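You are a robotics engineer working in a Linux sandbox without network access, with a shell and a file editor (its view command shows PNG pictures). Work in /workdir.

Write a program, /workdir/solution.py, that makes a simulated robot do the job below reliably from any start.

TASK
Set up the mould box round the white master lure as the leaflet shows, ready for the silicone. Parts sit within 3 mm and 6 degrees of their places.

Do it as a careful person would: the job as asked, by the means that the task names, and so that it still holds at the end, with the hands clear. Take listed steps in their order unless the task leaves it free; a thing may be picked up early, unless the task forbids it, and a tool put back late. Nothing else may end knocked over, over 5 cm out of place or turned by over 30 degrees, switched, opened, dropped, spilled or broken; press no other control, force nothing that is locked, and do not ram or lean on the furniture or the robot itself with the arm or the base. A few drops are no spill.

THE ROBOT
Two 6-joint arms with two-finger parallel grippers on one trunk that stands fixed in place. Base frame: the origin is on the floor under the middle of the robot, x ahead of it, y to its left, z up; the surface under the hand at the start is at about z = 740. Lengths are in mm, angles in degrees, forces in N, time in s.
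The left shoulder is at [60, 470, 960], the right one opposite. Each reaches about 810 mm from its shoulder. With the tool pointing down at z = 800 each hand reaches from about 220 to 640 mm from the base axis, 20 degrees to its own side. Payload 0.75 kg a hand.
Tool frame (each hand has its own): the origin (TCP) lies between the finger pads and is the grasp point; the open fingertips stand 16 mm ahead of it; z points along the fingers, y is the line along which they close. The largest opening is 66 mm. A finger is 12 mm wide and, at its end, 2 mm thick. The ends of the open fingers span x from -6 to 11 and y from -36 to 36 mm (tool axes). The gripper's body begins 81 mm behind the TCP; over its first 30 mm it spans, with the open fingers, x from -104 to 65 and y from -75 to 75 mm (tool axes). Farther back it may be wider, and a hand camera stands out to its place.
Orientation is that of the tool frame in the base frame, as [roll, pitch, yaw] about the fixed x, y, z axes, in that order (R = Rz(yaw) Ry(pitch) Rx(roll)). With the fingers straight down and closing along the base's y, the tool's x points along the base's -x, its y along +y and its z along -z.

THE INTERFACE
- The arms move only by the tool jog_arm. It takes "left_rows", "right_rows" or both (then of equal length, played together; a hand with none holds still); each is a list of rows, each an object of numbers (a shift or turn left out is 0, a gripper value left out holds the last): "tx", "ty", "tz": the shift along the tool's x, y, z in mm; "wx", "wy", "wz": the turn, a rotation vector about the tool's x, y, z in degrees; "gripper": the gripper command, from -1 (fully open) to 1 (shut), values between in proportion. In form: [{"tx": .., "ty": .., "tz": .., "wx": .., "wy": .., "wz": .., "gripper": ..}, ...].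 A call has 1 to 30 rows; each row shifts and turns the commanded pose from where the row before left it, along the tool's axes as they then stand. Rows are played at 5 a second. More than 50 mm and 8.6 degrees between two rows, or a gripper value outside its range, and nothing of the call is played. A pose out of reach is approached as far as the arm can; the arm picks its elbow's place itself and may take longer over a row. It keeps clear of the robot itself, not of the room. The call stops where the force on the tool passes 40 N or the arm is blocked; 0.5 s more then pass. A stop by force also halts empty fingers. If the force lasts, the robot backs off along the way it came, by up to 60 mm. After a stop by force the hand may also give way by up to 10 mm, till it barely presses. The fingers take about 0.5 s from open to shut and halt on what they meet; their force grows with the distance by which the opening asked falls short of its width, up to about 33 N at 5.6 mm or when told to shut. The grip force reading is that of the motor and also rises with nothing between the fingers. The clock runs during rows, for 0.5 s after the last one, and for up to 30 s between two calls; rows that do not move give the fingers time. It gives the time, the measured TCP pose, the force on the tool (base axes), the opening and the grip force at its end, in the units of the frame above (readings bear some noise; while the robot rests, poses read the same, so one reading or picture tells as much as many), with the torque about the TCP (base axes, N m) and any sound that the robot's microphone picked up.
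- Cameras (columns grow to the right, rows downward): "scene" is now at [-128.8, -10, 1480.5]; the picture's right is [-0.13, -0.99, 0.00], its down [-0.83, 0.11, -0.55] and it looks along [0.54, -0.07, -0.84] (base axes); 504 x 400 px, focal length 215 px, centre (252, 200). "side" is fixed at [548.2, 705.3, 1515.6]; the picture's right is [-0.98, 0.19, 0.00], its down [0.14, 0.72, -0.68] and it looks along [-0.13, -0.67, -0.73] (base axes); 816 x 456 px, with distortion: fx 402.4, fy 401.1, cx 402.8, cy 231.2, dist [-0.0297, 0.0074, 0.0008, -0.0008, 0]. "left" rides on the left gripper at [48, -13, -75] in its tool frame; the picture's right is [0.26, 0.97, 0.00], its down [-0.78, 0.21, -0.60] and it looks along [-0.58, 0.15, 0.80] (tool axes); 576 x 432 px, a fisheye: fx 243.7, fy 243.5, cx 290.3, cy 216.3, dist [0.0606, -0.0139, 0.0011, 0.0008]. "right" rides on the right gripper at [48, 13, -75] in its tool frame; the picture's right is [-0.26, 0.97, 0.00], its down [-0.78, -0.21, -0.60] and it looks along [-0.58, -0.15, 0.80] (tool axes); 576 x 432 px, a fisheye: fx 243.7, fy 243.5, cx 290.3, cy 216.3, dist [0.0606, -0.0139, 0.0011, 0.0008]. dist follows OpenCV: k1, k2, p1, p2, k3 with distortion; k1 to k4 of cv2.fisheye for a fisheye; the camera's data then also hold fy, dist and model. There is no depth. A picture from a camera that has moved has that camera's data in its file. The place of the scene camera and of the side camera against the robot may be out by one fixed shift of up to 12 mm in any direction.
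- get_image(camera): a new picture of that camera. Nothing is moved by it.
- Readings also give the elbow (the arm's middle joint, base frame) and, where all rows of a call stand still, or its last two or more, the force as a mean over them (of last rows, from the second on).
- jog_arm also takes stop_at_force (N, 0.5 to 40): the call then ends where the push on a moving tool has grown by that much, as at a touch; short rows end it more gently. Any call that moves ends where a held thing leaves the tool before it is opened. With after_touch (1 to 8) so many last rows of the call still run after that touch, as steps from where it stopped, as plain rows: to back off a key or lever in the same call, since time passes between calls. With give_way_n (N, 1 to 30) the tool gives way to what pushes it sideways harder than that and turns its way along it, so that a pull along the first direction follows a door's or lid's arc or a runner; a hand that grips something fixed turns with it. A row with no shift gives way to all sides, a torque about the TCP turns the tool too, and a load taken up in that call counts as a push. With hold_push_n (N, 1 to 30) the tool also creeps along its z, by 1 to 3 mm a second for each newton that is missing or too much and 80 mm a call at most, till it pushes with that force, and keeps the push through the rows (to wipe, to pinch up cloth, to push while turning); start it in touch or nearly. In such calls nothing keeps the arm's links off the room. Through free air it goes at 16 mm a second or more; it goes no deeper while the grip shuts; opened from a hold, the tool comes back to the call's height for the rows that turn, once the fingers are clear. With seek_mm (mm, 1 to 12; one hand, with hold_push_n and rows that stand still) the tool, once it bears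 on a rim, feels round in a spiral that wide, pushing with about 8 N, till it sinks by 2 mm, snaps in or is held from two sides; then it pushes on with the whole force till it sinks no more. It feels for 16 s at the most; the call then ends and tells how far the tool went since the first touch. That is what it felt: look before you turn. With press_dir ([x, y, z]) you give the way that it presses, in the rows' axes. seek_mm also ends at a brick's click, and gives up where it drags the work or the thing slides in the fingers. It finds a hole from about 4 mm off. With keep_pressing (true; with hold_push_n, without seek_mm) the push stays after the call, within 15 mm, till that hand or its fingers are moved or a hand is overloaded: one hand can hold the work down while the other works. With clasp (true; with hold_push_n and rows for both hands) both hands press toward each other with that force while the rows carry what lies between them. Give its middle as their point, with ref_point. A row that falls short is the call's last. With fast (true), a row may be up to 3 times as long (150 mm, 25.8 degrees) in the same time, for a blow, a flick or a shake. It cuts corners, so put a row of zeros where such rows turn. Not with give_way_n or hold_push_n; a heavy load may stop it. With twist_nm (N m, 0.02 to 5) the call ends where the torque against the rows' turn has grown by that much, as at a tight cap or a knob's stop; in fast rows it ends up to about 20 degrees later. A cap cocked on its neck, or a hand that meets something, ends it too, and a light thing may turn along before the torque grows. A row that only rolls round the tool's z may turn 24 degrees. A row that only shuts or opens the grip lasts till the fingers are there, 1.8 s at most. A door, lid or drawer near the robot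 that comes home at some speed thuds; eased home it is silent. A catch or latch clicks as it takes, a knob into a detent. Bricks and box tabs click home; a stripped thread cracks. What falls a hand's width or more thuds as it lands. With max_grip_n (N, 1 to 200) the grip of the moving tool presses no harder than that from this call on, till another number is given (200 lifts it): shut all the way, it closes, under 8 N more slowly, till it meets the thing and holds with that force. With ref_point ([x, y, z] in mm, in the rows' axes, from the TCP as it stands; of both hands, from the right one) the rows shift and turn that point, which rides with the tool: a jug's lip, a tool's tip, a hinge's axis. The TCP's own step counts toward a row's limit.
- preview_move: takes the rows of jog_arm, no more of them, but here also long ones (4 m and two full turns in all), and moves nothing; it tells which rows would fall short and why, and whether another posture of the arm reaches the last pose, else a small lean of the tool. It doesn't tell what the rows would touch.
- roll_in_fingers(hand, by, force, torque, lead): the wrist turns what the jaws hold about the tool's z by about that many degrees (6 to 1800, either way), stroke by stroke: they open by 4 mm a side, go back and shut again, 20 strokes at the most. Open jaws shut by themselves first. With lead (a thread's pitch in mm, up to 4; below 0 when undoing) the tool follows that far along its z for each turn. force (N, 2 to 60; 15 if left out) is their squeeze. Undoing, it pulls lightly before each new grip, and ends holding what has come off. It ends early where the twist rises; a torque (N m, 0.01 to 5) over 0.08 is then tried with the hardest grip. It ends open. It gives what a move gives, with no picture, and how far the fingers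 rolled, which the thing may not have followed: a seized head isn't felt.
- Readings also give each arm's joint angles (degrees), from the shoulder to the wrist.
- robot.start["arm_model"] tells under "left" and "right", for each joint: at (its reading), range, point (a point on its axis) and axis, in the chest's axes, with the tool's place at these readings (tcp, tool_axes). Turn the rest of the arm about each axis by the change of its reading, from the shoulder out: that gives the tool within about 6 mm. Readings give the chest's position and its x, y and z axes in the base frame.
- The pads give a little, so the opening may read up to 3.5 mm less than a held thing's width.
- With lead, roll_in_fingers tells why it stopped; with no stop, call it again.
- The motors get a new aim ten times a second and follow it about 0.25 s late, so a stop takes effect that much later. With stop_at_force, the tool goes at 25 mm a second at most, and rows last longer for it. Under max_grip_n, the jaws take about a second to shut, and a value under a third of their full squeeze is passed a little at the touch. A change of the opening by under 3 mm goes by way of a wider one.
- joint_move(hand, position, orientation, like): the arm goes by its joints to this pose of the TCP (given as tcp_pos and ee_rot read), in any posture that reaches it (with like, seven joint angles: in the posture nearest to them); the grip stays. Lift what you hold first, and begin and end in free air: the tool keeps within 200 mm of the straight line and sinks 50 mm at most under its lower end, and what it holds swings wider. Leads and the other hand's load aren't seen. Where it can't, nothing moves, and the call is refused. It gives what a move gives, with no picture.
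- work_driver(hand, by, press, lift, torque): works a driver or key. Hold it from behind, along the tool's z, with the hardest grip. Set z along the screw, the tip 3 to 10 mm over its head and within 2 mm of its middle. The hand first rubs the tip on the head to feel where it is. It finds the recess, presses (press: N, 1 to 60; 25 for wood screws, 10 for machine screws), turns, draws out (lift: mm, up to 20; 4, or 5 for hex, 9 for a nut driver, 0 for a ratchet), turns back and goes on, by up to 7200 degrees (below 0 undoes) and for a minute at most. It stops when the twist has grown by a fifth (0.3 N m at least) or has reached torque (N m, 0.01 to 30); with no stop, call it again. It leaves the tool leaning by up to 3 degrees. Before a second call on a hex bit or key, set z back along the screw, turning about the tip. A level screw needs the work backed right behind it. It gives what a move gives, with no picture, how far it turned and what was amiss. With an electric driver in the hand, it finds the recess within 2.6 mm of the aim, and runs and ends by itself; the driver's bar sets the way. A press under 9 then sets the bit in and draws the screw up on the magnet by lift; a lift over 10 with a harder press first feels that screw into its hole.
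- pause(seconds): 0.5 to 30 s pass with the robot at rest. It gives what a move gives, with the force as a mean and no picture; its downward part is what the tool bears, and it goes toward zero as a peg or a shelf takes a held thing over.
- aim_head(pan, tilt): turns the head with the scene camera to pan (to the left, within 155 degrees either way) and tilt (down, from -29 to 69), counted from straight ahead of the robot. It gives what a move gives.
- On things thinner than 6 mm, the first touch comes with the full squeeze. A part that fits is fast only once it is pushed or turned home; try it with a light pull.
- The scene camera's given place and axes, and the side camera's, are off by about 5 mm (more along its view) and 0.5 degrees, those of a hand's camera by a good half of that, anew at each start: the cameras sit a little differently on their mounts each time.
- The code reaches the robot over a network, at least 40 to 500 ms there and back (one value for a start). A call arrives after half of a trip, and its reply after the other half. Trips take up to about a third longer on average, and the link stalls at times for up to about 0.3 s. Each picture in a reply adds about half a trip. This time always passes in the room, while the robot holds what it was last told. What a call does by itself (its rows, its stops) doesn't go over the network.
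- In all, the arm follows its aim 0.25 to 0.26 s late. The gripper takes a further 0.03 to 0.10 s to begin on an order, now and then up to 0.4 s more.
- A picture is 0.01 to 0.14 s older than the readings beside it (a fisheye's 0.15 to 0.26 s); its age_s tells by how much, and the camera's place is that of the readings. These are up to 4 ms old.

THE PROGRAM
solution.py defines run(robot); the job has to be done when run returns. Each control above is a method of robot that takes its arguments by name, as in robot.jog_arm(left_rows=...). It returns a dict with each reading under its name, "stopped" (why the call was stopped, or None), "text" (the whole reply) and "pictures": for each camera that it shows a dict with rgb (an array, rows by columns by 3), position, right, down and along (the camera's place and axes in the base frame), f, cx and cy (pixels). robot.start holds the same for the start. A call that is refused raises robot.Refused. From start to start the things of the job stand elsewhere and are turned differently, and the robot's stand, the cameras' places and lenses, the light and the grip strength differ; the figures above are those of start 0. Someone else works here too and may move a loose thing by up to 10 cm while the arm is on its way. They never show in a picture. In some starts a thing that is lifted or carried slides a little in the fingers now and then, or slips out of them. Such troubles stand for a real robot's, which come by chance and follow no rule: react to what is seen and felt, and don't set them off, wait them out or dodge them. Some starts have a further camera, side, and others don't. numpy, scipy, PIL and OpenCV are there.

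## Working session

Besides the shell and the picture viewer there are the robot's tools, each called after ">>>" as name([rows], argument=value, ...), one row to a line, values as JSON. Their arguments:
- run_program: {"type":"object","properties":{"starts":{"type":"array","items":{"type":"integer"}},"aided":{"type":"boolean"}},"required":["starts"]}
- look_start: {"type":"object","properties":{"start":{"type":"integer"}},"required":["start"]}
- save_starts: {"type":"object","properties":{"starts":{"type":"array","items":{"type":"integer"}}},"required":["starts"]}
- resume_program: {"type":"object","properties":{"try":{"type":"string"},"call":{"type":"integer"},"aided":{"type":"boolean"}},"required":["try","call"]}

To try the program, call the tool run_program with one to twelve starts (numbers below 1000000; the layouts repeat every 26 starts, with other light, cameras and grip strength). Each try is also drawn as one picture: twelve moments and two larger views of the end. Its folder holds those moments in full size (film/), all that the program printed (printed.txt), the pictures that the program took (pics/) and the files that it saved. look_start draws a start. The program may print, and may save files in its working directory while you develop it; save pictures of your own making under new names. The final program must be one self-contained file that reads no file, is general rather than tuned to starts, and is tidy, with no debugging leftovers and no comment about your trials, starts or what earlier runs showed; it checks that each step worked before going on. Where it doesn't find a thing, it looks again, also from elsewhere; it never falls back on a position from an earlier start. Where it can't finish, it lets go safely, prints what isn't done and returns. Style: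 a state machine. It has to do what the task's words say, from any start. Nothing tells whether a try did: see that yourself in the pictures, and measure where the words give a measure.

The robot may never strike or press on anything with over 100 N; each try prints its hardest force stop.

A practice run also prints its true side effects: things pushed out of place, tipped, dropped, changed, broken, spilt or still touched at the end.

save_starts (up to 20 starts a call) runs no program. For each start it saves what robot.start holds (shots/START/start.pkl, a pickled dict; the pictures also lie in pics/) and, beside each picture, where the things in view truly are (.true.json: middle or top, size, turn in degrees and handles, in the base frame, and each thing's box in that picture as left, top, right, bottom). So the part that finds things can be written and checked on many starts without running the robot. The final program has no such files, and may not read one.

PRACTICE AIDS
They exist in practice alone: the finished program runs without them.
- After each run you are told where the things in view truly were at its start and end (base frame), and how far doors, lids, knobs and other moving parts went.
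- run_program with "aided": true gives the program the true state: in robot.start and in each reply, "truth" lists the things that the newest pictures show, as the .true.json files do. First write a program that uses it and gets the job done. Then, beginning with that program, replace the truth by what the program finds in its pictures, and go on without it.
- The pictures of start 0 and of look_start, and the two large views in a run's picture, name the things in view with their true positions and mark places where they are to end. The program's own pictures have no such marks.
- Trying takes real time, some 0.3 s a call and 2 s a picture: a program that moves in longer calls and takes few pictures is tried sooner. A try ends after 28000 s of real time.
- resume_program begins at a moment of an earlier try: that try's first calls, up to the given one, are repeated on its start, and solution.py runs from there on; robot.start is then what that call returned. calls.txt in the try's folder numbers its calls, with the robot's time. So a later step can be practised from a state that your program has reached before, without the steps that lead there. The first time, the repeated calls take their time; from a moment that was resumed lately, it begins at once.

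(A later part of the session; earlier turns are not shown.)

```bash
cd /workdir && cat parts/25_parts.py | head -5; ls parts; cat parts/30_vision.py parts/40_scene.py
```

```text
# ---------------------------------------------------------------- the parts, each about its own middle

TABLE, BOARD = 740., 749.
PLATE_TOP, RECESS_DEPTH, SOCKET_DEPTH = 11.25, 2.3, 11.
SOCKETS = [(x, y) for x in (103, -103) for y in (32, -32)]
10_math.py
20_shapes.py
25_parts.py
30_vision.py
40_scene.py
50_arm.py
55_calibration.py
57_finder.py
60_planner.py
70_job.py
90_dev.py
# ---------------------------------------------------------------- pictures

class View:
    """A picture with its lens and the camera's pose in the base frame."""

    def __init__(self, picture):
        self.rgb = np.ascontiguousarray(picture['rgb'][..., :3])
        self.focal = np.array([picture['f'], picture.get('fy', picture['f'])])
        self.centre = np.array([picture['cx'], picture['cy']])
        self.fisheye = picture.get('model') == 'fisheye'
        self.dist = np.array(picture.get('dist', np.zeros(4)), float)[:4] * (1, 1, self.fisheye, self.fisheye)
        u, _, vt = np.linalg.svd(np.column_stack([picture['right'], picture['down'], picture['along']]))
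        self.pose = pose(u @ vt, picture['position'])
        self.tone = np.log(cv2.GaussianBlur(self.rgb.astype(np.float32), (0, 0), .7) + 40)
        self.arm, self.joints, self.opening, self.mount = None, None, 0., np.eye(4)

    def _stretch(self, t):
        return 1 + np.polyval([*self.dist[::-1], 0], t * t)

    def image_of(self, points):
        """Pixels of points in the camera's own frame."""
        r = np.hypot(points[..., 0], points[..., 1]) + 1e-9
        t = np.arctan2(r, points[..., 2])
        t = np.minimum(t, 1.5) if self.fisheye else np.tan(np.minimum(t, 1.2))
        return points[..., :2] * (t * self._stretch(t) / r)[..., None] * self.focal + self.centre

    def project(self, points):
        return self.image_of(apply(inv(self.pose), points))

    def rays(self, pixels):
        x = (np.asarray(pixels, float) - self.centre) / self.focal
        t = r = norm(x, axis=-1) + 1e-9
        for _ in range(6):
            t = r / self._stretch(t)
        t = t if self.fisheye else np.arctan(t)
        return np.concatenate([x * (np.sin(t) / r)[..., None], np.cos(t)[..., None]], -1) @ self.pose[:3, :3].T

    def on_plane(self, pixels, z):
        rays = self.rays(pixels)
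        return self.eye + rays * ((z - self.eye[2]) / np.minimum(rays[..., 2], -1e-3))[..., None]

    @property
    def eye(self):
        return self.pose[:3, 3]

    @property
    def tool(self):
        return self.pose @ inv(self.mount)

    def colours(self, pixels):
        """Redness, yellowness and lightness at the pixels, as logarithms."""
        red, green, blue = np.moveaxis(np.log(np.exp(sample(self.tone, pixels)) - 30), -1, 0)
        return np.stack([red - green, green - blue, blue], -1)

    def framed(self, pixels, margin=4):
        height, width = self.rgb.shape[:2]
        inside = ((pixels >= margin) & (pixels < (width - 1 - margin, height - 1 - margin))).all(-1)
        return inside & (norm(pixels - self.centre, axis=-1) < (1.15 * self.focal[0] - margin if self.fisheye else 1e4))

    def sees(self, points, blockers=(), grow=1.2):
        """Which points are in the picture and hidden neither by the fingers nor by the blockers."""
        seen = self.framed(self.project(points))
        for shape, T in [*(finger_poses(self.tool, self.opening) if self.arm else ()), *blockers]:
            if seen.any():
                local = inv(T)
                seen[seen] = ~shape.hides(apply(local, self.eye), apply(local, points[seen]), grow)
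        return seen


def sample(image, pixels):
    pixels = pixels.astype(np.float32)
    return cv2.remap(image, pixels[..., 0], pixels[..., 1], cv2.INTER_LINEAR, borderMode=cv2.BORDER_REPLICATE)


class Edges:
    """The edges that a shape at pose T shows in a view, and how they shift with that pose."""

    def __init__(self, view, shape, T, blockers=(), most=500):
        points, along, border = shape.outline(apply(inv(T), view.eye))
        keep = np.flatnonzero(view.sees(apply(T, points), blockers))
        keep = keep[np.linspace(0, len(keep) - 1, min(most, len(keep))).astype(int)]
        points, along, M = points[keep], along[keep], inv(view.pose) @ T
        self.view, self.points, self.border, self.count = view, points, border[keep], len(keep)
        self.pixels = view.image_of(apply(M, points))
        slopes = np.stack([view.image_of(apply(M, points + .01 * e)) - self.pixels for e in np.eye(3)], -1) / .01
        self.tangent = unit(np.einsum('nij,nj->ni', slopes, along))
        self.normal = self.tangent[:, ::-1] * (1, -1)
        moves = np.einsum('ni,nij->nj', self.normal, slopes)
        self.jacobian = np.hstack([moves, np.radians(np.cross(points, moves))])

    def strength(self, reach):
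        """How much the picture changes across each edge, at offsets of half a pixel up to the reach."""
        offsets = np.arange(-reach - 1, reach + 1.01, .5)
        at = self.pixels[:, None] + offsets[:, None] * self.normal[:, None]
        tone = sum(sample(self.view.tone, at + k * self.tangent[:, None]) for k in (-1.3, 0, 1.3)) / 3
        slope = (tone[:, 4:] - tone[:, :-4]) / 2
        grey = slope.mean(2)
        return offsets[2:-2], np.sqrt(grey ** 2 + 4 * ((slope - grey[..., None]) ** 2).mean(2))

    def nearest(self, reach):
        """Offset and strength of the picture's edge nearest to each of the shape's."""
        offsets, E = self.strength(reach + 1)
        peak = (E[:, 1:-1] >= E[:, :-2]) & (E[:, 1:-1] > E[:, 2:])
        merit = peak * np.minimum(E[:, 1:-1], 2 * CLEAR_EDGE) * np.exp(-(offsets[1:-1] / reach) ** 2)
        k, i = merit.argmax(1) + 1, np.arange(self.count)
        a, b, c = E[i, k - 1], E[i, k], E[i, k + 1]
        return offsets[k] + .25 * (a - c) / np.minimum(a - 2 * b + c, -1e-6), b * (merit.max(1) > 0)


CLEAR_EDGE = .05


class Match:
    """A shape's pose as found in pictures, with how well it is pinned down and borne out."""

    def __init__(self, T, information=np.zeros((6, 6)), score=0., count=0):
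        self.pose, self.information, self.score, self.count = T, information, score, count


def search(shape, T, views, spread, blockers=(), scales=(1, .5, .25), count=1500):
    """Tries poses round T, spread as given (columns: one-sigma steps), for the one richest in edges."""
    for scale in scales:
        tries = RNG.normal(size=(count, spread.shape[1])) @ spread.T * scale * RNG.uniform(.3, 1.3, (count, 1))
        tries[0], merit, seen = 0, np.zeros(count), 0
        for view in views:
            edges = Edges(view, shape, T, blockers, 200)
            if edges.count:
                moved = tries @ edges.jacobian.T
                reach = int(min(45, np.percentile(np.abs(moved[:100]), 98) + 3))
                E = gaussian_filter1d(np.minimum(edges.strength(reach)[1] / (2 * CLEAR_EDGE), 1), max(1, reach / 6), 1)
                index = np.clip(np.round((moved + reach) * 2).astype(int), 0, E.shape[1] - 1)
                merit += E[np.arange(edges.count), index].sum(1)
                seen += edges.count
        T = T @ step(tries[merit.argmax()])
    return Match(T, score=merit.max() / (seen + 10), count=seen)


def refine(shape, T, views, spread, blockers=(), reaches=(4, 3, 2, 2), anchor=None):
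    """Draws the shape's edges onto the pictures' by robust least squares, within the spread."""
    held = np.zeros(spread.shape[1]) if anchor is None else np.linalg.lstsq(spread, gap(anchor, T), rcond=None)[0]
    for reach in reaches:
        edges = [e for e in (Edges(view, shape, T, blockers) for view in views) if e.count]
        if sum(e.count for e in edges) < 8:
            return Match(T)
        offset, strength = np.hstack([e.nearest(reach) for e in edges])
        J = np.vstack([e.jacobian for e in edges])
        A, d = J @ spread, np.zeros(spread.shape[1])
        for _ in range(6):
            weight = np.minimum(strength / CLEAR_EDGE, 1) ** 2 / (1 + ((offset - A @ d) / (.3 * reach)) ** 2) ** 2
            d = np.linalg.solve(A.T @ (A * weight[:, None]) + np.eye(len(d)), A.T @ (weight * offset) - held)
        T, held = T @ step(spread @ d), held + d
    agrees = (np.abs(offset - A @ d) < .9) * np.minimum(strength / CLEAR_EDGE, 1)
    return Match(T, J.T @ (J * weight[:, None]), agrees.mean(), len(agrees))


def locate(shape, T, views, spread, blockers=(), tries=1):
    matches = [refine(shape, search(shape, T, views, spread, blockers).pose, views, spread, blockers, anchor=T)
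               for _ in range(tries)]
    return max(matches, key=lambda m: m.score)


def spread_about(T, frame, sigmas):
    """Steps of the pose T that shift it along, and turn it about, the axes of another frame."""
    columns = [gap(T, frame @ step(np.eye(6)[i] * .01) @ inv(frame) @ T) * s / .01 for i, s in enumerate(sigmas) if s]
    return np.array(columns).T


def upright_spread(T, sigmas):
    return spread_about(T, shift(T[:3, 3]), sigmas)


# ---------------------------------------------------------------- kinds of part and how they are gripped

RISE = 45.
Pinch = collections.namedtuple('Pinch', 'at spins width cost')


class Kind:
    """A kind of part: the heights over its seat at which it passes a rim, and its grips as tool poses in its own frame."""

    def __init__(self, name, shape, rims, symmetries, pinches, tilts=55, skews=(0,)):
        self.name, self.shape, self.rims, self.skews = name, shape, rims, skews
        self.rise = max(RISE, rims[0] + 14)
        self.symmetries = np.array([pose(R) for R in symmetries])
        choices = [(pinch, spin, tilt) for pinch in pinches for spin in pinch.spins for tilt in range(-tilts, tilts + 1, 5)]
        self.grips = np.array([pose(rz(spin) @ ry(tilt) @ DOWN, pinch.at) @ shift(-TIP) for pinch, spin, tilt in choices])
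        self.widths = np.array([pinch.width for pinch, _, _ in choices])
        self.grip_costs = np.array([pinch.cost for pinch, _, _ in choices])
        cloud = np.vstack([shape.corners, shape.creases[::2, :3], shape.skin[::20, :3]])
        chosen = [0]
        while len(chosen) < 60:
            chosen.append(norm(cloud[:, None] - cloud[chosen], axis=2).min(1).argmax())
        self.cloud = cloud[chosen]


def turns(count):
    return [rz(360 * i / count) for i in range(count)]


def wall_pinches(spots):
    return [Pinch((x, 0, z), (0,), 4.6, abs(x) / 30 + (z - 10) / 10) for x in spots for z in (10, 15)]


ACROSS, ALONG, SKEWS = (0, 180), (90, 270), (0, 15, -15, 30, -30, 45, -45)
KINDS = {kind.name: kind for kind in (
    Kind('bed', BED, [RECESS_DEPTH], turns(1), [Pinch((x, 0, -1), ACROSS, 58, abs(x) / 15) for x in (0, 15, -15, 35, -35)]),
    Kind('lure', LURE, [7], turns(1), [Pinch((x, 0, -1), ACROSS, w, abs(x + 10) / 12) for x, w in ((-10, 36), (-25, 37), (8, 34))],
         skews=SKEWS),
    Kind('wedge', WEDGE, [POCKET_DEPTH], turns(1), [Pinch((2, 0, 0), ACROSS, 17, 0), Pinch((0, 0, 0), ALONG, 28, 0)], skews=SKEWS[:5]),
    Kind('peg', PEG, [HOLE_DEPTH], turns(24), [Pinch((x, 0, 2), (0,), 8.3, abs(x) / 4) for x in (0, 1.5, -1.5)], tilts=75),
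    Kind('post', POST, [SOCKET_DEPTH + BED_RISE, SOCKET_DEPTH], turns(4) + [R @ rx(180) for R in turns(4)],
         [Pinch((0, 0, z), (0,), 19.7, cost) for z, cost in ((13, 0), (19, .3), (3, .8))], tilts=90, skews=SKEWS),
    Kind('long wall', LONG_WALL, [62 - SOCKET_DEPTH, BED_RISE], turns(2), wall_pinches((0, 20, -20, 45, -45))),
    Kind('short wall', SHORT_WALL, [62 - SOCKET_DEPTH, BED_RISE], turns(2), wall_pinches((0, 8, -8))))}


class Part:
    def __init__(self, kind, T):
        self.kind, self.pose, self.place = KINDS[kind], T, None


class Place:
    """Where a part belongs, in the frame of the plate or of the bed."""

    def __init__(self, kind, on, at, yaws=(0,)):
        self.kind, self.on, self.poses, self.part = KINDS[kind], on, [pose(rz(yaw), at) for yaw in yaws], None

    def outward(self, base):
        return unit(base[:3, :2] @ self.poses[0][:2, 3])


def places_in_order():
    """The leaflet's steps after the plate, each a list of places."""
    return [[Place('bed', 'plate', (0, 0, PLATE_TOP - RECESS_DEPTH + 8), (0, 180))],
            [Place('lure', 'bed', LURE_AT + (0, 0, BED_TOP + 2))],
            [Place('wedge', 'bed', (83.9, 0, BED_TOP - POCKET_DEPTH + 9.5))],
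            [Place('peg', 'bed', (x, y, BED_TOP - HOLE_DEPTH + 10.5)) for x, y in HOLES],
            [Place('post', 'plate', (x, y, PLATE_TOP - SOCKET_DEPTH + 31)) for x, y in SOCKETS],
            [Place('long wall', 'plate', (0, y, PLATE_TOP + 25)) for y in (32, -32)],
            [Place('short wall', 'plate', (x, 0, PLATE_TOP + 25), (90,)) for x in (103, -103)]]


# ---------------------------------------------------------------- the table and what is in the way on it

def finger_cloud():
    points = np.vstack([polyhedron(solid.points, 5 if i == 0 else 12)[:, :3] for i, solid in enumerate(FINGERS[1].solids)])
    return np.vstack([FINGERS[1].solids[0].points, points[np.unique((points / 5).round(), axis=0, return_index=True)[1]]])


FINGER_CLOUD = finger_cloud()
HAND_BALLS = np.array([(x, y, -96, 16) for x in (-16, 16) for y in np.linspace(-62, 62, 7)]
                      + [(x, y, z, 18) for x, z in ((-88, -108), (-74, -122)) for y in (-8, 8)]
                      + [(-45, 0, -122, 24), (0, 0, -130, 42), (0, 0, -170, 42), (0, 0, -205, 46)], float)
LEAFLET_HALF, LEAFLET_LENGTH, LEAFLET_LEAN = 208., 290., 25.
LEAFLET = Shape([Solid([(x, y, z) for y in (-LEAFLET_HALF, LEAFLET_HALF)
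                        for x, _, z in (0 * X, 220 * X, ry(LEAFLET_LEAN) @ Z * LEAFLET_LENGTH)])],
                [apply_to_creases(pose(ry(LEAFLET_LEAN - 90)), rim(rectangle(LEAFLET_LENGTH / 2, LEAFLET_HALF, (LEAFLET_LENGTH / 2, 0)), 0, Z, 6))])
TABLE_WIDTH, TABLE_CORNER = 1200., 180.
TABLE_OUTLINE = np.array([(0, 0), (560, 0), (560, TABLE_WIDTH), *circle(TABLE_CORNER, (TABLE_CORNER, TABLE_WIDTH - TABLE_CORNER), 24)[6:13]])
ROOM = Shape([Solid([(x * (1 + (x == 560)), y, z) for x, y in TABLE_OUTLINE for z in (-60, 0)]), block((-600, 1200), (-100, 0), (-60, 900))],
             [edge[None] for edge in rim(TABLE_OUTLINE, 0, Z, 8) if edge[0] < 559])


class Scene:
    """What is known to stand where."""

    def __init__(self):
        self.fixtures = {}
        self.parts = []
        self.steps = places_in_order()

    @property
    def places(self):
        return sum(self.steps, [])

    def base_of(self, place):
        return self.fixtures['plate'][1] if place.on == 'plate' else self.steps[0][0].part.pose

    def seats(self, place):
        return [self.base_of(place) @ T for T in place.poses]

    def things(self, but=()):
        """Shape and pose of everything, leaving out the named fixtures and the given parts."""
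        return ([thing for name, thing in self.fixtures.items() if name not in but]
                + [(p.kind.shape, p.pose) for p in self.parts if p not in but and p.pose is not None])


class Obstacles:
    """Convex solids in the base frame, for quick distances."""

    def __init__(self, things):
        solids = [(solid, T) for shape, T in things for solid in shape.solids]
        self.planes = [solid.planes @ inv(T) for solid, T in solids]
        corners = [apply(T, solid.points) for solid, T in solids]
        self.low, self.high = np.array([c.min(0) for c in corners]), np.array([c.max(0) for c in corners])

    def distance(self, points, within=25.):
        """Each point's distance from the nearest solid, up to a limit."""
        found = np.full(len(points), within)
        for i in np.flatnonzero(((points.min(0) - within < self.high) & (points.max(0) + within > self.low)).all(1)):
            outside = np.maximum(self.low[i] - points, points - self.high[i]).max(1)
            near = outside < found
            if near.any():
                d = (points[near] @ self.planes[i][:, :3].T + self.planes[i][:, 3]).max(1)
                found[near] = np.minimum(found[near], np.maximum(d, outside[near]))
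        return found

    def floor(self, points):
        """The height of the highest surface at each point's x and y."""
        found = np.zeros(len(points))
        for planes, low, high in zip(self.planes, self.low, self.high):
            inside = np.flatnonzero(((points[:, :2] > low[:2]) & (points[:, :2] < high[:2])).all(1))
            if len(inside):
                up = planes[:, 2] > -1e-3
                z = -(points[inside, :2] @ planes[:, :2].T + planes[:, 3]) / np.where(up, np.maximum(planes[:, 2], 1e-3), planes[:, 2])
                top = z[:, up].min(1)
                found[inside] = np.maximum(found[inside], top * (top > z[:, ~up].max(1)))
        return found

    def from_fingers(self, tools, opening):
        points = np.vstack([(FINGER_CLOUD + (0, opening / 2, 0)) * (1, side, 1) for side in (1, -1)])
        return self.distance(np.vstack([apply(T, points) for T in tools])).min()

    def from_body(self, hand, tools):
        balls = np.vstack([HAND_BALLS, (50, 13 * HANDS[hand], -88, 18)])
        return (self.distance(np.vstack([apply(T, balls[:, :3]) for T in tools]), 70) - np.tile(balls[:, 3], len(tools))).min()
```

```bash
cd /workdir && cat parts/50_arm.py parts/55_calibration.py parts/57_finder.py
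```

```text
# ---------------------------------------------------------------- one arm

ROW_KEYS = ('tx', 'ty', 'tz', 'wx', 'wy', 'wz')
SAG, SAG_PER_LOAD = np.array([0, .1, .27, 0, 0, 0]), np.array([0, .18, 0, 0, 0, 0])
FRICTION, FRICTION_PER_LOAD = np.array([.17, .3, .33, .18, .14, .15]), np.array([0, .13, 0, 0, 0, 0])
BACK_OFF = np.array([.25, .45, .5, .4, .4, .4])
FULLY_OPEN = 66.


class Setback(Exception):
    """A step did not go as it should."""


def grip_command(opening):
    return float(np.clip(1 - 2 * opening / FULLY_OPEN, -1, 1))


def tool_jacobian(hand, q, point):
    """How a point riding on the tool (mm) and the tool's turn (degrees) follow the joints."""
    _, axes, points = links(hand, q)
    return np.vstack([np.radians(np.cross(axes, point - points)).T, axes.T])


class Arm:
    """An arm with its calibration, its hand camera and the allowance for its joints' friction."""

    def __init__(self, robot, hand):
        self.robot, self.hand = robot, hand
        self.errors = np.zeros(15)
        self.read(robot.start)
        self.aim, self.sag, self.sense = self.joints.copy(), np.zeros(6), np.zeros(6)
        self.lens = View(robot.start['pictures'][hand])
        self.told_mount = inv(forward(hand, self.joints)) @ self.lens.pose
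        self.home = inverse(hand, pose(ry(5) @ DOWN, (300, -470 * HANDS[hand], 960)))
        self.mount, self.tint = self.told_mount.copy(), np.zeros(3)
        self.part, self.hold = None, None

    def read(self, reply):
        """Joint angles that agree best with both the joint and the pose readings."""
        hand = self.hand
        q = np.delete(np.array(reply[hand + '_joint angles'], float), 2)
        T, told = forward(hand, q), Rotation.from_euler('xyz', reply[hand + '_ee_rot'], degrees=True).as_matrix()
        miss = np.r_[reply[hand + '_tcp_pos'] - T[:3, 3], rotvec(told @ T[:3, :3].T)]
        J = tool_jacobian(hand, q, T[:3, 3])
        self.joints = q + np.linalg.solve(J.T @ J + np.eye(6), J.T @ miss)
        self.opening, self.reply = reply[hand + '_opening'], reply

    def ends(self, errors):
        """The errors of the shoulder's place and of the tool's, as poses before and after the joints."""
        base = shift(shoulder(self.hand))
        return base @ step(errors[6:12]) @ inv(base), shift(errors[12:])

    def tool_at(self, q, errors=None):
        errors = self.errors if errors is None else errors
        before, after = self.ends(errors)
        return before @ forward(self.hand, q + errors[:6]) @ after

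    def joints_for(self, T):
        before, after = self.ends(self.errors)
        return inverse(self.hand, inv(before) @ T @ inv(after)) - self.errors[:6]

    @property
    def tool(self):
        return self.tool_at(self.joints)

    def look(self):
        view = View(self.robot.get_image(camera=self.hand)['pictures'][self.hand])
        q = inverse(self.hand, view.pose @ inv(self.told_mount))
        view.arm, view.opening = self, self.opening
        view.joints = self.joints if np.abs(q - self.joints).max() > 3 else q
        return self.place_view(view)

    def place_view(self, view):
        view.mount, view.pose = self.mount, self.tool_at(view.joints) @ self.mount
        return view

    def imagine(self, tool):
        """A view that tells what the camera would take in with the open hand at that pose."""
        view = copy.copy(self.lens)
        view.arm, view.opening, view.mount, view.pose = self, FULLY_OPEN, self.mount, tool @ self.mount
        return view

    def play(self, aims, opening=None, **options):
        """Leads the joints' aims through the list; returns False if the robot broke the move off."""
        rows, q = [], self.aim
        for goal in aims:
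            for count in itertools.count(1):
                tools = [forward(self.hand, q + (goal - q) * i / count) for i in range(count + 1)]
                steps = np.array([gap(a, b) for a, b in zip(tools, tools[1:])])
                if max(norm(steps[:, :3], axis=1).max() / 40, norm(steps[:, 3:], axis=1).max() / 8,
                       np.abs(goal - q).max() / count / 9) < 1:
                    break
            rows += [dict(zip(ROW_KEYS, s.round(6).tolist())) for s in steps]
            q = goal
        if opening is not None:
            rows[0]['gripper'] = grip_command(opening)
        for first in range(0, len(rows), 30):
            reply = self.robot.jog_arm(**{self.hand + '_rows': rows[first:first + 30]}, **options)
            self.read(reply)
            if reply['stopped'] or 'short by' in reply['text']:
                self.aim, self.sense = self.joints.copy(), np.zeros(6)
                return False
        self.aim = q
        return True

    def lag(self, q, sense):
        """How far the joints come to rest from their aims after moving in the given senses."""
        load = gravity_load(self.hand, q)[1]
        return self.sag + SAG + SAG_PER_LOAD * load - sense * (FRICTION + FRICTION_PER_LOAD * load)

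    def follow(self, waypoints, rest=1, free=True, **options):
        """Takes the joints themselves through the waypoints, aiming past each by its friction."""
        q, sense, aims = self.joints, self.sense, []
        moving = np.abs(np.array(waypoints) - q).max(0) > .07
        for goal in waypoints:
            turned = np.where(np.abs(goal - q) > .02, np.sign(goal - q), sense) * moving
            if np.abs(self.lag(q, turned) - self.lag(q, sense)).max() > .5:
                aims.append(q - self.lag(q, turned * .85))
            aims.append(goal - self.lag(goal, turned))
            q, sense = goal, turned
        done = self.play(aims + aims[-1:] * rest, **options)
        if done:
            self.sense, miss = sense, np.clip(self.joints - q, -.8, .8)
            self.sag = self.sag + (free and sense[1] > 0) * moving * miss * (.25 + .6 * miss ** 2 / (miss ** 2 + .12))
        return done

    def poise(self, tool, **options):
        """Comes to rest at a pose with each joint last turning as it will on the way down from there."""
        goal = self.joints_for(tool)
        back = goal - np.where(self.joints_for(shift(0, 0, -5) @ tool) - goal < -.02, -1, 1) * BACK_OFF
        return self.follow([back, back, goal], **options)

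    def slide(self, tool, **options):
        """Takes the tool straight to a pose."""
        start = self.tool
        way = gap(start, tool)
        count = 1 + int(max(norm(way[:3]) / 12, norm(way[3:]) / 6))
        return self.follow([self.joints_for(start @ step(way * (i + 1) / count)) for i in range(count)], **options)

    def grip(self, opening):
        self.play([self.aim] * 3, opening)

    def settle(self, q):
        """Goes by the joints to a posture, after which the aim is known again."""
        T = forward(self.hand, q)
        self.read(self.robot.joint_move(hand=self.hand, position=T[:3, 3].tolist(), like=np.insert(q, 2, 0).tolist(),
                                        orientation=Rotation.from_matrix(T[:3, :3]).as_euler('xyz', degrees=True).tolist()))
        self.aim, self.sense = q.copy(), np.zeros(6)


# ---------------------------------------------------------------- calibration

def calibrate_mount(arm, views):
    """Finds where the camera sits on the hand from the open fingers that it sees."""
    fixed = [copy.copy(view) for view in views]
    for view in fixed:
        view.arm, view.pose = None, arm.told_mount
    spread = spread_about(np.eye(4), arm.told_mount, (2.5, 2.5, 2.5, .15, .15, .2))
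    match = locate(finger_outline(views[0].opening), np.eye(4), fixed, spread, tries=3)
    if match.score > .6:
        arm.mount = inv(match.pose) @ arm.told_mount


class Calibration:
    """Adjusts the arms' errors and the places of flat landmarks together, to fit all sightings of them."""

    ARM_PRIOR = np.repeat([3, 3, 1.5, .3, .5], 3)
    LANDMARK_PRIOR = np.array([25, 25, 8.])
    NOISE = np.diag([.4, .4, .4, .1, .1, .1]) ** 2

    def __init__(self, arms, landmarks):
        self.arms, self.landmarks, self.sightings = list(arms), dict(landmarks), []
        self.prior = np.r_[np.tile(self.ARM_PRIOR, 2), np.tile(self.LANDMARK_PRIOR, len(landmarks))]
        self.values, self.covariance = np.zeros(len(self.prior)), np.diag(self.prior ** 2)

    def columns(self, name):
        first = 30 + 3 * list(self.landmarks).index(name)
        return slice(first, first + 3)

    def pose_of(self, name):
        x, y, yaw = self.values[self.columns(name)]
        return nudge(self.landmarks[name], np.array([x, y, 0, 0, 0, yaw]))

    def slopes(self, arm, joints, name):
        """How the landmark seems to step aside, in its own axes, with each of the unknowns."""
        T, J, first = self.pose_of(name), np.zeros((6, len(self.values))), 15 * self.arms.index(arm)
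        J[:, first:first + 6] = tool_jacobian(arm.hand, joints + arm.errors[:6], T[:3, 3])
        J[:, first + 6:first + 12] = np.eye(6)
        J[:3, first + 9:first + 12] = np.radians(np.cross(np.eye(3), T[:3, 3] - shoulder(arm.hand))).T
        J[:3, first + 12:first + 15] = arm.tool_at(joints)[:3, :3]
        J[:, self.columns(name)] = -np.eye(6)[:, [0, 1, 5]]
        return np.kron(np.eye(2), T[:3, :3].T) @ J

    def spread(self, view, name):
        J = self.slopes(view.arm, view.joints, name)
        return np.linalg.cholesky(J @ self.covariance @ J.T + 4 * self.NOISE)

    def add(self, view, name, match):
        doubt = 2 * np.linalg.inv(match.information + 1e-4 * np.eye(6)) + self.NOISE
        self.sightings.append((view.arm, view.joints, name, inv(view.tool) @ match.pose, np.linalg.inv(doubt)))
        for _ in range(3):
            self.adjust()

    def adjust(self):
        H, slope = np.diag(self.prior ** -2), self.values / self.prior ** 2
        for arm, joints, name, seen, weight in self.sightings:
            miss, J = gap(self.pose_of(name), arm.tool_at(joints) @ seen), self.slopes(arm, joints, name)
            weight = weight / np.sqrt(1 + miss @ weight @ miss / 12)
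            H, slope = H + J.T @ weight @ J, slope + J.T @ weight @ miss
        self.covariance = np.linalg.inv(H)
        self.values = self.values - self.covariance @ slope
        for i, arm in enumerate(self.arms):
            arm.errors = self.values[15 * i:15 * i + 15]

    def sight(self, view, name, shape, blockers=()):
        """Looks for a landmark in a view and learns from it if it is plainly there."""
        match = locate(shape, self.pose_of(name), [view.arm.place_view(view)], self.spread(view, name), blockers, tries=2)
        plain = match.count > 80 and match.score > .55
        if plain:
            self.add(view, name, match)
        return plain


# ---------------------------------------------------------------- finding things

def ramp(x, low, high):
    return np.clip((x - low) / (high - low), 0, 1)


def table_tint(views):
    """The colour that a camera gives to the grey table."""
    points = np.array(list(itertools.product(range(300, 700, 12), range(-600, 460, 12), [TABLE])))
    tints = []
    for view in views:
        seen = view.colours(view.project(points[view.sees(points, grow=4)])[None])[0]
        seen = seen[seen[:, 2] > np.percentile(seen[:, 2], 90) - .35]
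        tints.append(np.median(seen[seen[:, 1] < np.percentile(seen[:, 1], 30) + .06], 0))
    return np.median(tints, 0)


def blurred(image, millimetres):
    return cv2.GaussianBlur(image, (0, 0), millimetres / Overhead.PITCH)


def paleness(red, yellow, light):
    around = cv2.morphologyEx(blurred(light, 2), cv2.MORPH_OPEN, np.ones((35, 35), np.uint8))
    return ramp(light - around, .06, .25) * ramp(-yellow, -.16, -.08)


def glint(red, yellow, light):
    detail = np.abs(light - blurred(light, 3))
    return ramp(blurred(detail * ramp(-yellow, -.3, -.15), 3), .01, .09)


STAINS = {
    'plate': lambda red, yellow, light: ramp(-red - yellow, .02, .14) * ramp(-light, 0, .3) * ramp(red - yellow, -.2, -.1),
    'wood': lambda red, yellow, light: ramp(yellow, .08, .17) * ramp(red, .04, .1),
    'bed': lambda red, yellow, light: ramp(yellow - red, .22, .36) * ramp(-red, .1, .2),
    'wedge': lambda red, yellow, light: ramp(red - .8 * yellow, .28, .5),
    'peg': lambda red, yellow, light: ramp(yellow - 1.5 * red, .1, .28) * ramp(yellow, .3, .55) * ramp(red, -.05, .05),
    'wall': lambda red, yellow, light: ramp(red, .3, .42) * ramp(yellow - .6 * red, -.05, .08) * ramp(red - .55 * yellow, 0, .1),
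    'print': lambda red, yellow, light: ramp(np.abs(light - blurred(light, 18)), .04, .16),
    'lure': paleness, 'post': glint}


class Overhead:
    """Views laid flat on a level plane, leaving out where they show the given things."""

    PITCH = 1.5

    def __init__(self, views, low, high, z, things=()):
        xs, ys = (np.arange(a, b, self.PITCH) for a, b in zip(low, high))
        self.points = np.stack(np.meshgrid(xs, ys, [z], indexing='ij'), -1)[:, :, 0]
        self.layers, coarse = [], self.points[1::3, 1::3]
        for view in views:
            sight = coarse - view.eye
            ground = view.eye + sight * (view.eye[2] - TABLE - 1) / (view.eye[2] - z)
            seen = view.sees(ground.reshape(-1, 3), things, 3).reshape(coarse.shape[:2])
            weight = seen * (view.eye[2] - z) / norm(sight, axis=-1) ** 3 * 1e5
            if weight.max() > .3:
                pixels = cv2.resize(view.project(coarse), None, fx=3, fy=3)[:len(xs), :len(ys)]
                weight = cv2.resize(weight, None, fx=3, fy=3)[:len(xs), :len(ys)]
                self.layers.append(((view.colours(pixels) - view.arm.tint).astype(np.float32), weight.astype(np.float32) ** 2))
        self.points = self.points[:3 * coarse.shape[0], :3 * coarse.shape[1]]

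    def stain(self, name):
        """How much each spot looks like the named stuff, the nearer views counting more."""
        total, weights = np.zeros((2, *self.points.shape[:2]), np.float32)
        for colours, weight in self.layers:
            total += weight * STAINS[name](*np.moveaxis(colours, -1, 0))
            weights += weight
        return total / (weights + .02)

    def peaks(self, name, outline, yaws, count, least, allowed=1):
        """The places and turns at which an outline best takes in the stain."""
        stain, size = self.stain(name), int(norm(outline, axis=1).max() / self.PITCH) + 10
        merit, best_yaw = np.zeros((2, *stain.shape), np.float32)
        for yaw in yaws:
            inside = np.zeros((2 * size + 1, 2 * size + 1), np.float32)
            cv2.fillPoly(inside, [np.round(outline @ rz(yaw)[1::-1, :2].T / self.PITCH + size).astype(np.int32)], 1)
            around = cv2.dilate(inside, np.ones((15, 15), np.uint8)) - inside
            fit = cv2.filter2D(stain, -1, inside / inside.sum() - .5 * around / around.sum(), borderType=cv2.BORDER_CONSTANT) * allowed
            best_yaw[fit > merit], merit = yaw, np.maximum(fit, merit)
        found = []
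        while len(found) < count and merit.max() > least:
            at = np.unravel_index(merit.argmax(), merit.shape)
            found.append(Match(pose(rz(best_yaw[at]), self.points[at]), score=merit[at]))
            near = np.abs(apply(inv(found[-1].pose), self.points)[..., :2]) < 1.3 * np.abs(outline).max(0) + 5
            merit[near.all(-1)] = 0
        return found


WORKSPACE = np.array([(225., -720), (870, 560)])


def rough_landmarks(views):
    """First guesses at the plate and the two boards."""
    overhead = Overhead(views, (270, -650), (720, 500), BOARD + 5)
    plates = overhead.peaks('plate', rectangle(135, 60), range(0, 180, 5), 1, .05)
    boards = overhead.peaks('wood', rectangle(145, 120), range(-40, 41, 4), 2, .3)
    if len(plates) + len(boards) < 3:
        raise Setback('the plate and the two boards were not all seen')
    walls = overhead.stain('wall')
    boards.sort(key=lambda board: walls[norm(overhead.points - board.pose[:3, 3], axis=-1) < 120].mean())
    return {name: pose(peak.pose[:3, :3], (*peak.pose[:2, 3], z)) for name, peak, z in zip(
        LANDMARKS, plates + boards, (TABLE + PLATE_TOP, BOARD, BOARD))}


def nearest_views(views, point, count, blockers=()):
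    seeing = [view for view in views if view.sees((point + np.r_[np.eye(3), -np.eye(3)] * 6), blockers).mean() > .6]
    return sorted(seeing, key=lambda view: norm(view.eye - point))[:count]


def best_match(shape, guesses, views, sigmas, blockers=(), finalists=3):
    """Fits a shape from each guess roughly, and the most promising of them exactly."""
    rough = [search(shape, T, views, upright_spread(T, sigmas), blockers, (1, .4), 400) for T in guesses]
    best = sorted(rough, key=lambda m: -m.score)[:finalists]
    return max((locate(shape, m.pose, views, upright_spread(m.pose, np.array(sigmas) * .5), blockers) for m in best),
               key=lambda m: m.score * m.count / (m.count + 15))


def find_surroundings(scene, views):
    """Adds the table with the wall at its right end, and the leaflet that stands behind the plate."""
    blockers = scene.things()
    corners = [shift(x, y, TABLE) for x in range(220, 400, 50) for y in range(-770, -580, 50)]
    scene.fixtures['room'] = ROOM, best_match(ROOM, corners, views, (20, 20, 0, 0, 0, .7), blockers).pose
    behind = scene.fixtures['plate'][1][:2, 3] + np.array([(80, -450), (450, 450)])
    for peak in Overhead(views, *behind, BOARD, blockers).peaks('print', rectangle(50, LEAFLET_HALF), range(-24, 25, 4), 1, .02):
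        feet = [shift(0, 0, TABLE - BOARD) @ peak.pose @ shift(x, y, 0) for x in (-90, -70, -50) for y in (-25, 25)]
        facing = sorted(views, key=lambda view: -Edges(view, LEAFLET, feet[2]).count)[:6]
        scene.fixtures['leaflet'] = LEAFLET, best_match(LEAFLET, feet, facing, (10, 20, 0, 0, 0, 4), blockers, 4).pose


Look = collections.namedtuple('Look', 'stain height outline yaws attitudes')
HALF_TURN = range(0, 180, 6)
LOOKS = {'bed': [Look('bed', 18, rectangle(100, 29), HALF_TURN, turns(2))],
         'lure': [Look('lure', 12, circle(1) * (72, 17), HALF_TURN, turns(2))],
         'wedge': [Look('wedge', 12, circle(11), [0], turns(12) + [R @ rx(s * 100) for R in turns(8) for s in (1, -1)])],
         'peg': [Look('peg', 13, circle(5), [0], turns(1) + [R @ ry(90) for R in turns(10)])],
         'post': [Look('post', 58, circle(12), [0], turns(16)[:4]), Look('post', 17, rectangle(31, 11), HALF_TURN, [ry(90)])],
         'long wall': [Look('wall', 40, rectangle(97, 8), HALF_TURN, turns(1)), Look('wall', 8, rectangle(97, 25), HALF_TURN, [rx(90)])],
         'short wall': [Look('wall', 40, rectangle(26, 8), HALF_TURN, turns(1)), Look('wall', 8, rectangle(26, 25), HALF_TURN, [rx(90)])]}
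LABEL = Shape([block((-141, -112), (-46, 46), (-9, 1))])


def rest_on(ground, kind, T):
    """The pose let down onto the ground, and whether the ground is level under it."""
    points = apply(T, kind.cloud)
    floors = np.maximum(ground.floor(points), TABLE)
    return shift(0, 0, floors.mean() - points[:, 2].min()) @ T, np.ptp(floors) < 1


def fit_resting(scene, kind, guesses, views, doubt, but=()):
    """The best fit of a part that rests near one of the guessed poses."""
    blockers = scene.things(but)
    ground = Obstacles(blockers)
    rested = [rest_on(ground, kind, T) for T in guesses]
    views = nearest_views(views, rested[0][0][:3, 3] + 3 * Z, 4, blockers)
    if not views:
        return Match(guesses[0])
    turn = min(12, 80 * doubt / kind.shape.radius)
    lean = 0 if all(level for _, level in rested) else 4
    match = best_match(kind.shape, [T for T, _ in rested], views, (doubt, doubt, .5 + lean, .5 + lean, .5 + lean, turn), blockers)
    T, level = rest_on(ground, kind, match.pose)
    if level:
        upright = max(np.r_[np.eye(3), -np.eye(3)] @ T[:3, :3].T, key=lambda axis: axis[2])
        T = rest_on(ground, kind, pose(turn_onto(upright, Z) @ T[:3, :3], T[:3, 3]))[0]
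    lean = (2 if kind.name == 'lure' else .3) if level else 5
    return locate(kind.shape, T if level else match.pose, views, upright_spread(T, (2, 2, .6 if level else 2, lean, lean, 3)), blockers)


def refit(scene, part, views, doubt):
    """A closer fit of a part that is already known; a lying peg is tried both ways round."""
    kind, blockers = part.kind, scene.things([part])
    guesses = [part.pose] + [nudge(part.pose, np.r_[0, 0, 0, 0, 0, 180])] * (kind.name == 'peg' and abs(part.pose[2, 2]) < .5)
    lean = 2 if kind.name == 'lure' else .5
    sigmas = (doubt, doubt, .8, lean, lean, min(8, 60 * doubt / kind.shape.radius))
    return max((locate(kind.shape, T, views, upright_spread(T, sigmas), blockers, 3) for T in guesses), key=lambda m: m.score)


def candidates(scene, kind, look, views, count, on_plate):
    """Where the pictures have a part's colour and outline, on the table or else on the plate."""
    if on_plate:
        corners = apply(scene.fixtures['plate'][1], PLATE.corners)[:, :2]
        known = [(part.kind.shape, part.pose) for part in scene.parts if LOOKS[part.kind.name][0].stain == look.stain]
        overhead = Overhead(views, corners.min(0) - 60, corners.max(0) + 60, TABLE + 2 * PLATE_TOP + 6 + look.height, known)
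        return overhead.peaks(look.stain, look.outline, look.yaws, count, .08)
    known = scene.things(['room', *LANDMARKS] + [part for part in scene.parts if 'wall' in part.kind.name != look.stain == 'post'])
    if look.stain in ('lure', 'post'):
        known += [scene.fixtures['plate']] + [(LABEL, scene.fixtures[name][1]) for name in ('parts board', 'walls board')]
    overhead = Overhead(views, *WORKSPACE, TABLE + look.height, known)
    floors = Obstacles([scene.fixtures['room']]).floor(overhead.points.reshape(-1, 3))
    on_table = (floors.round() == TABLE).reshape(overhead.points.shape[:2]).astype(np.uint8)
    return overhead.peaks(look.stain, look.outline, look.yaws, count, .08, cv2.erode(on_table, np.ones((9, 9), np.uint8)))


def find_parts(scene, kind, views, count, on_plate=(False,)):
    """Matches for up to so many parts of a kind that the scene does not hold yet, the best first."""
    matches = []
    for look, where in itertools.product(LOOKS[kind.name], on_plate):
        for peak in candidates(scene, kind, look, views, count + 2, where):
            matches.append(fit_resting(scene, kind, [peak.pose @ pose(R) for R in look.attitudes], views, 4))
            matches[-1].score *= min(1, .5 + 1.5 * peak.score)
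    found, known = [], [(kind.shape, part.pose) for part in scene.parts if part.kind is kind]
    for match in sorted(matches, key=lambda m: -m.score):
        taken = known + [(kind.shape, other.pose) for other in found]
        if match.score > .42 and not (taken and Obstacles(taken).distance(apply(match.pose, kind.cloud * .6)).min() < 0):
            found.append(match)
    return found[:count]
```

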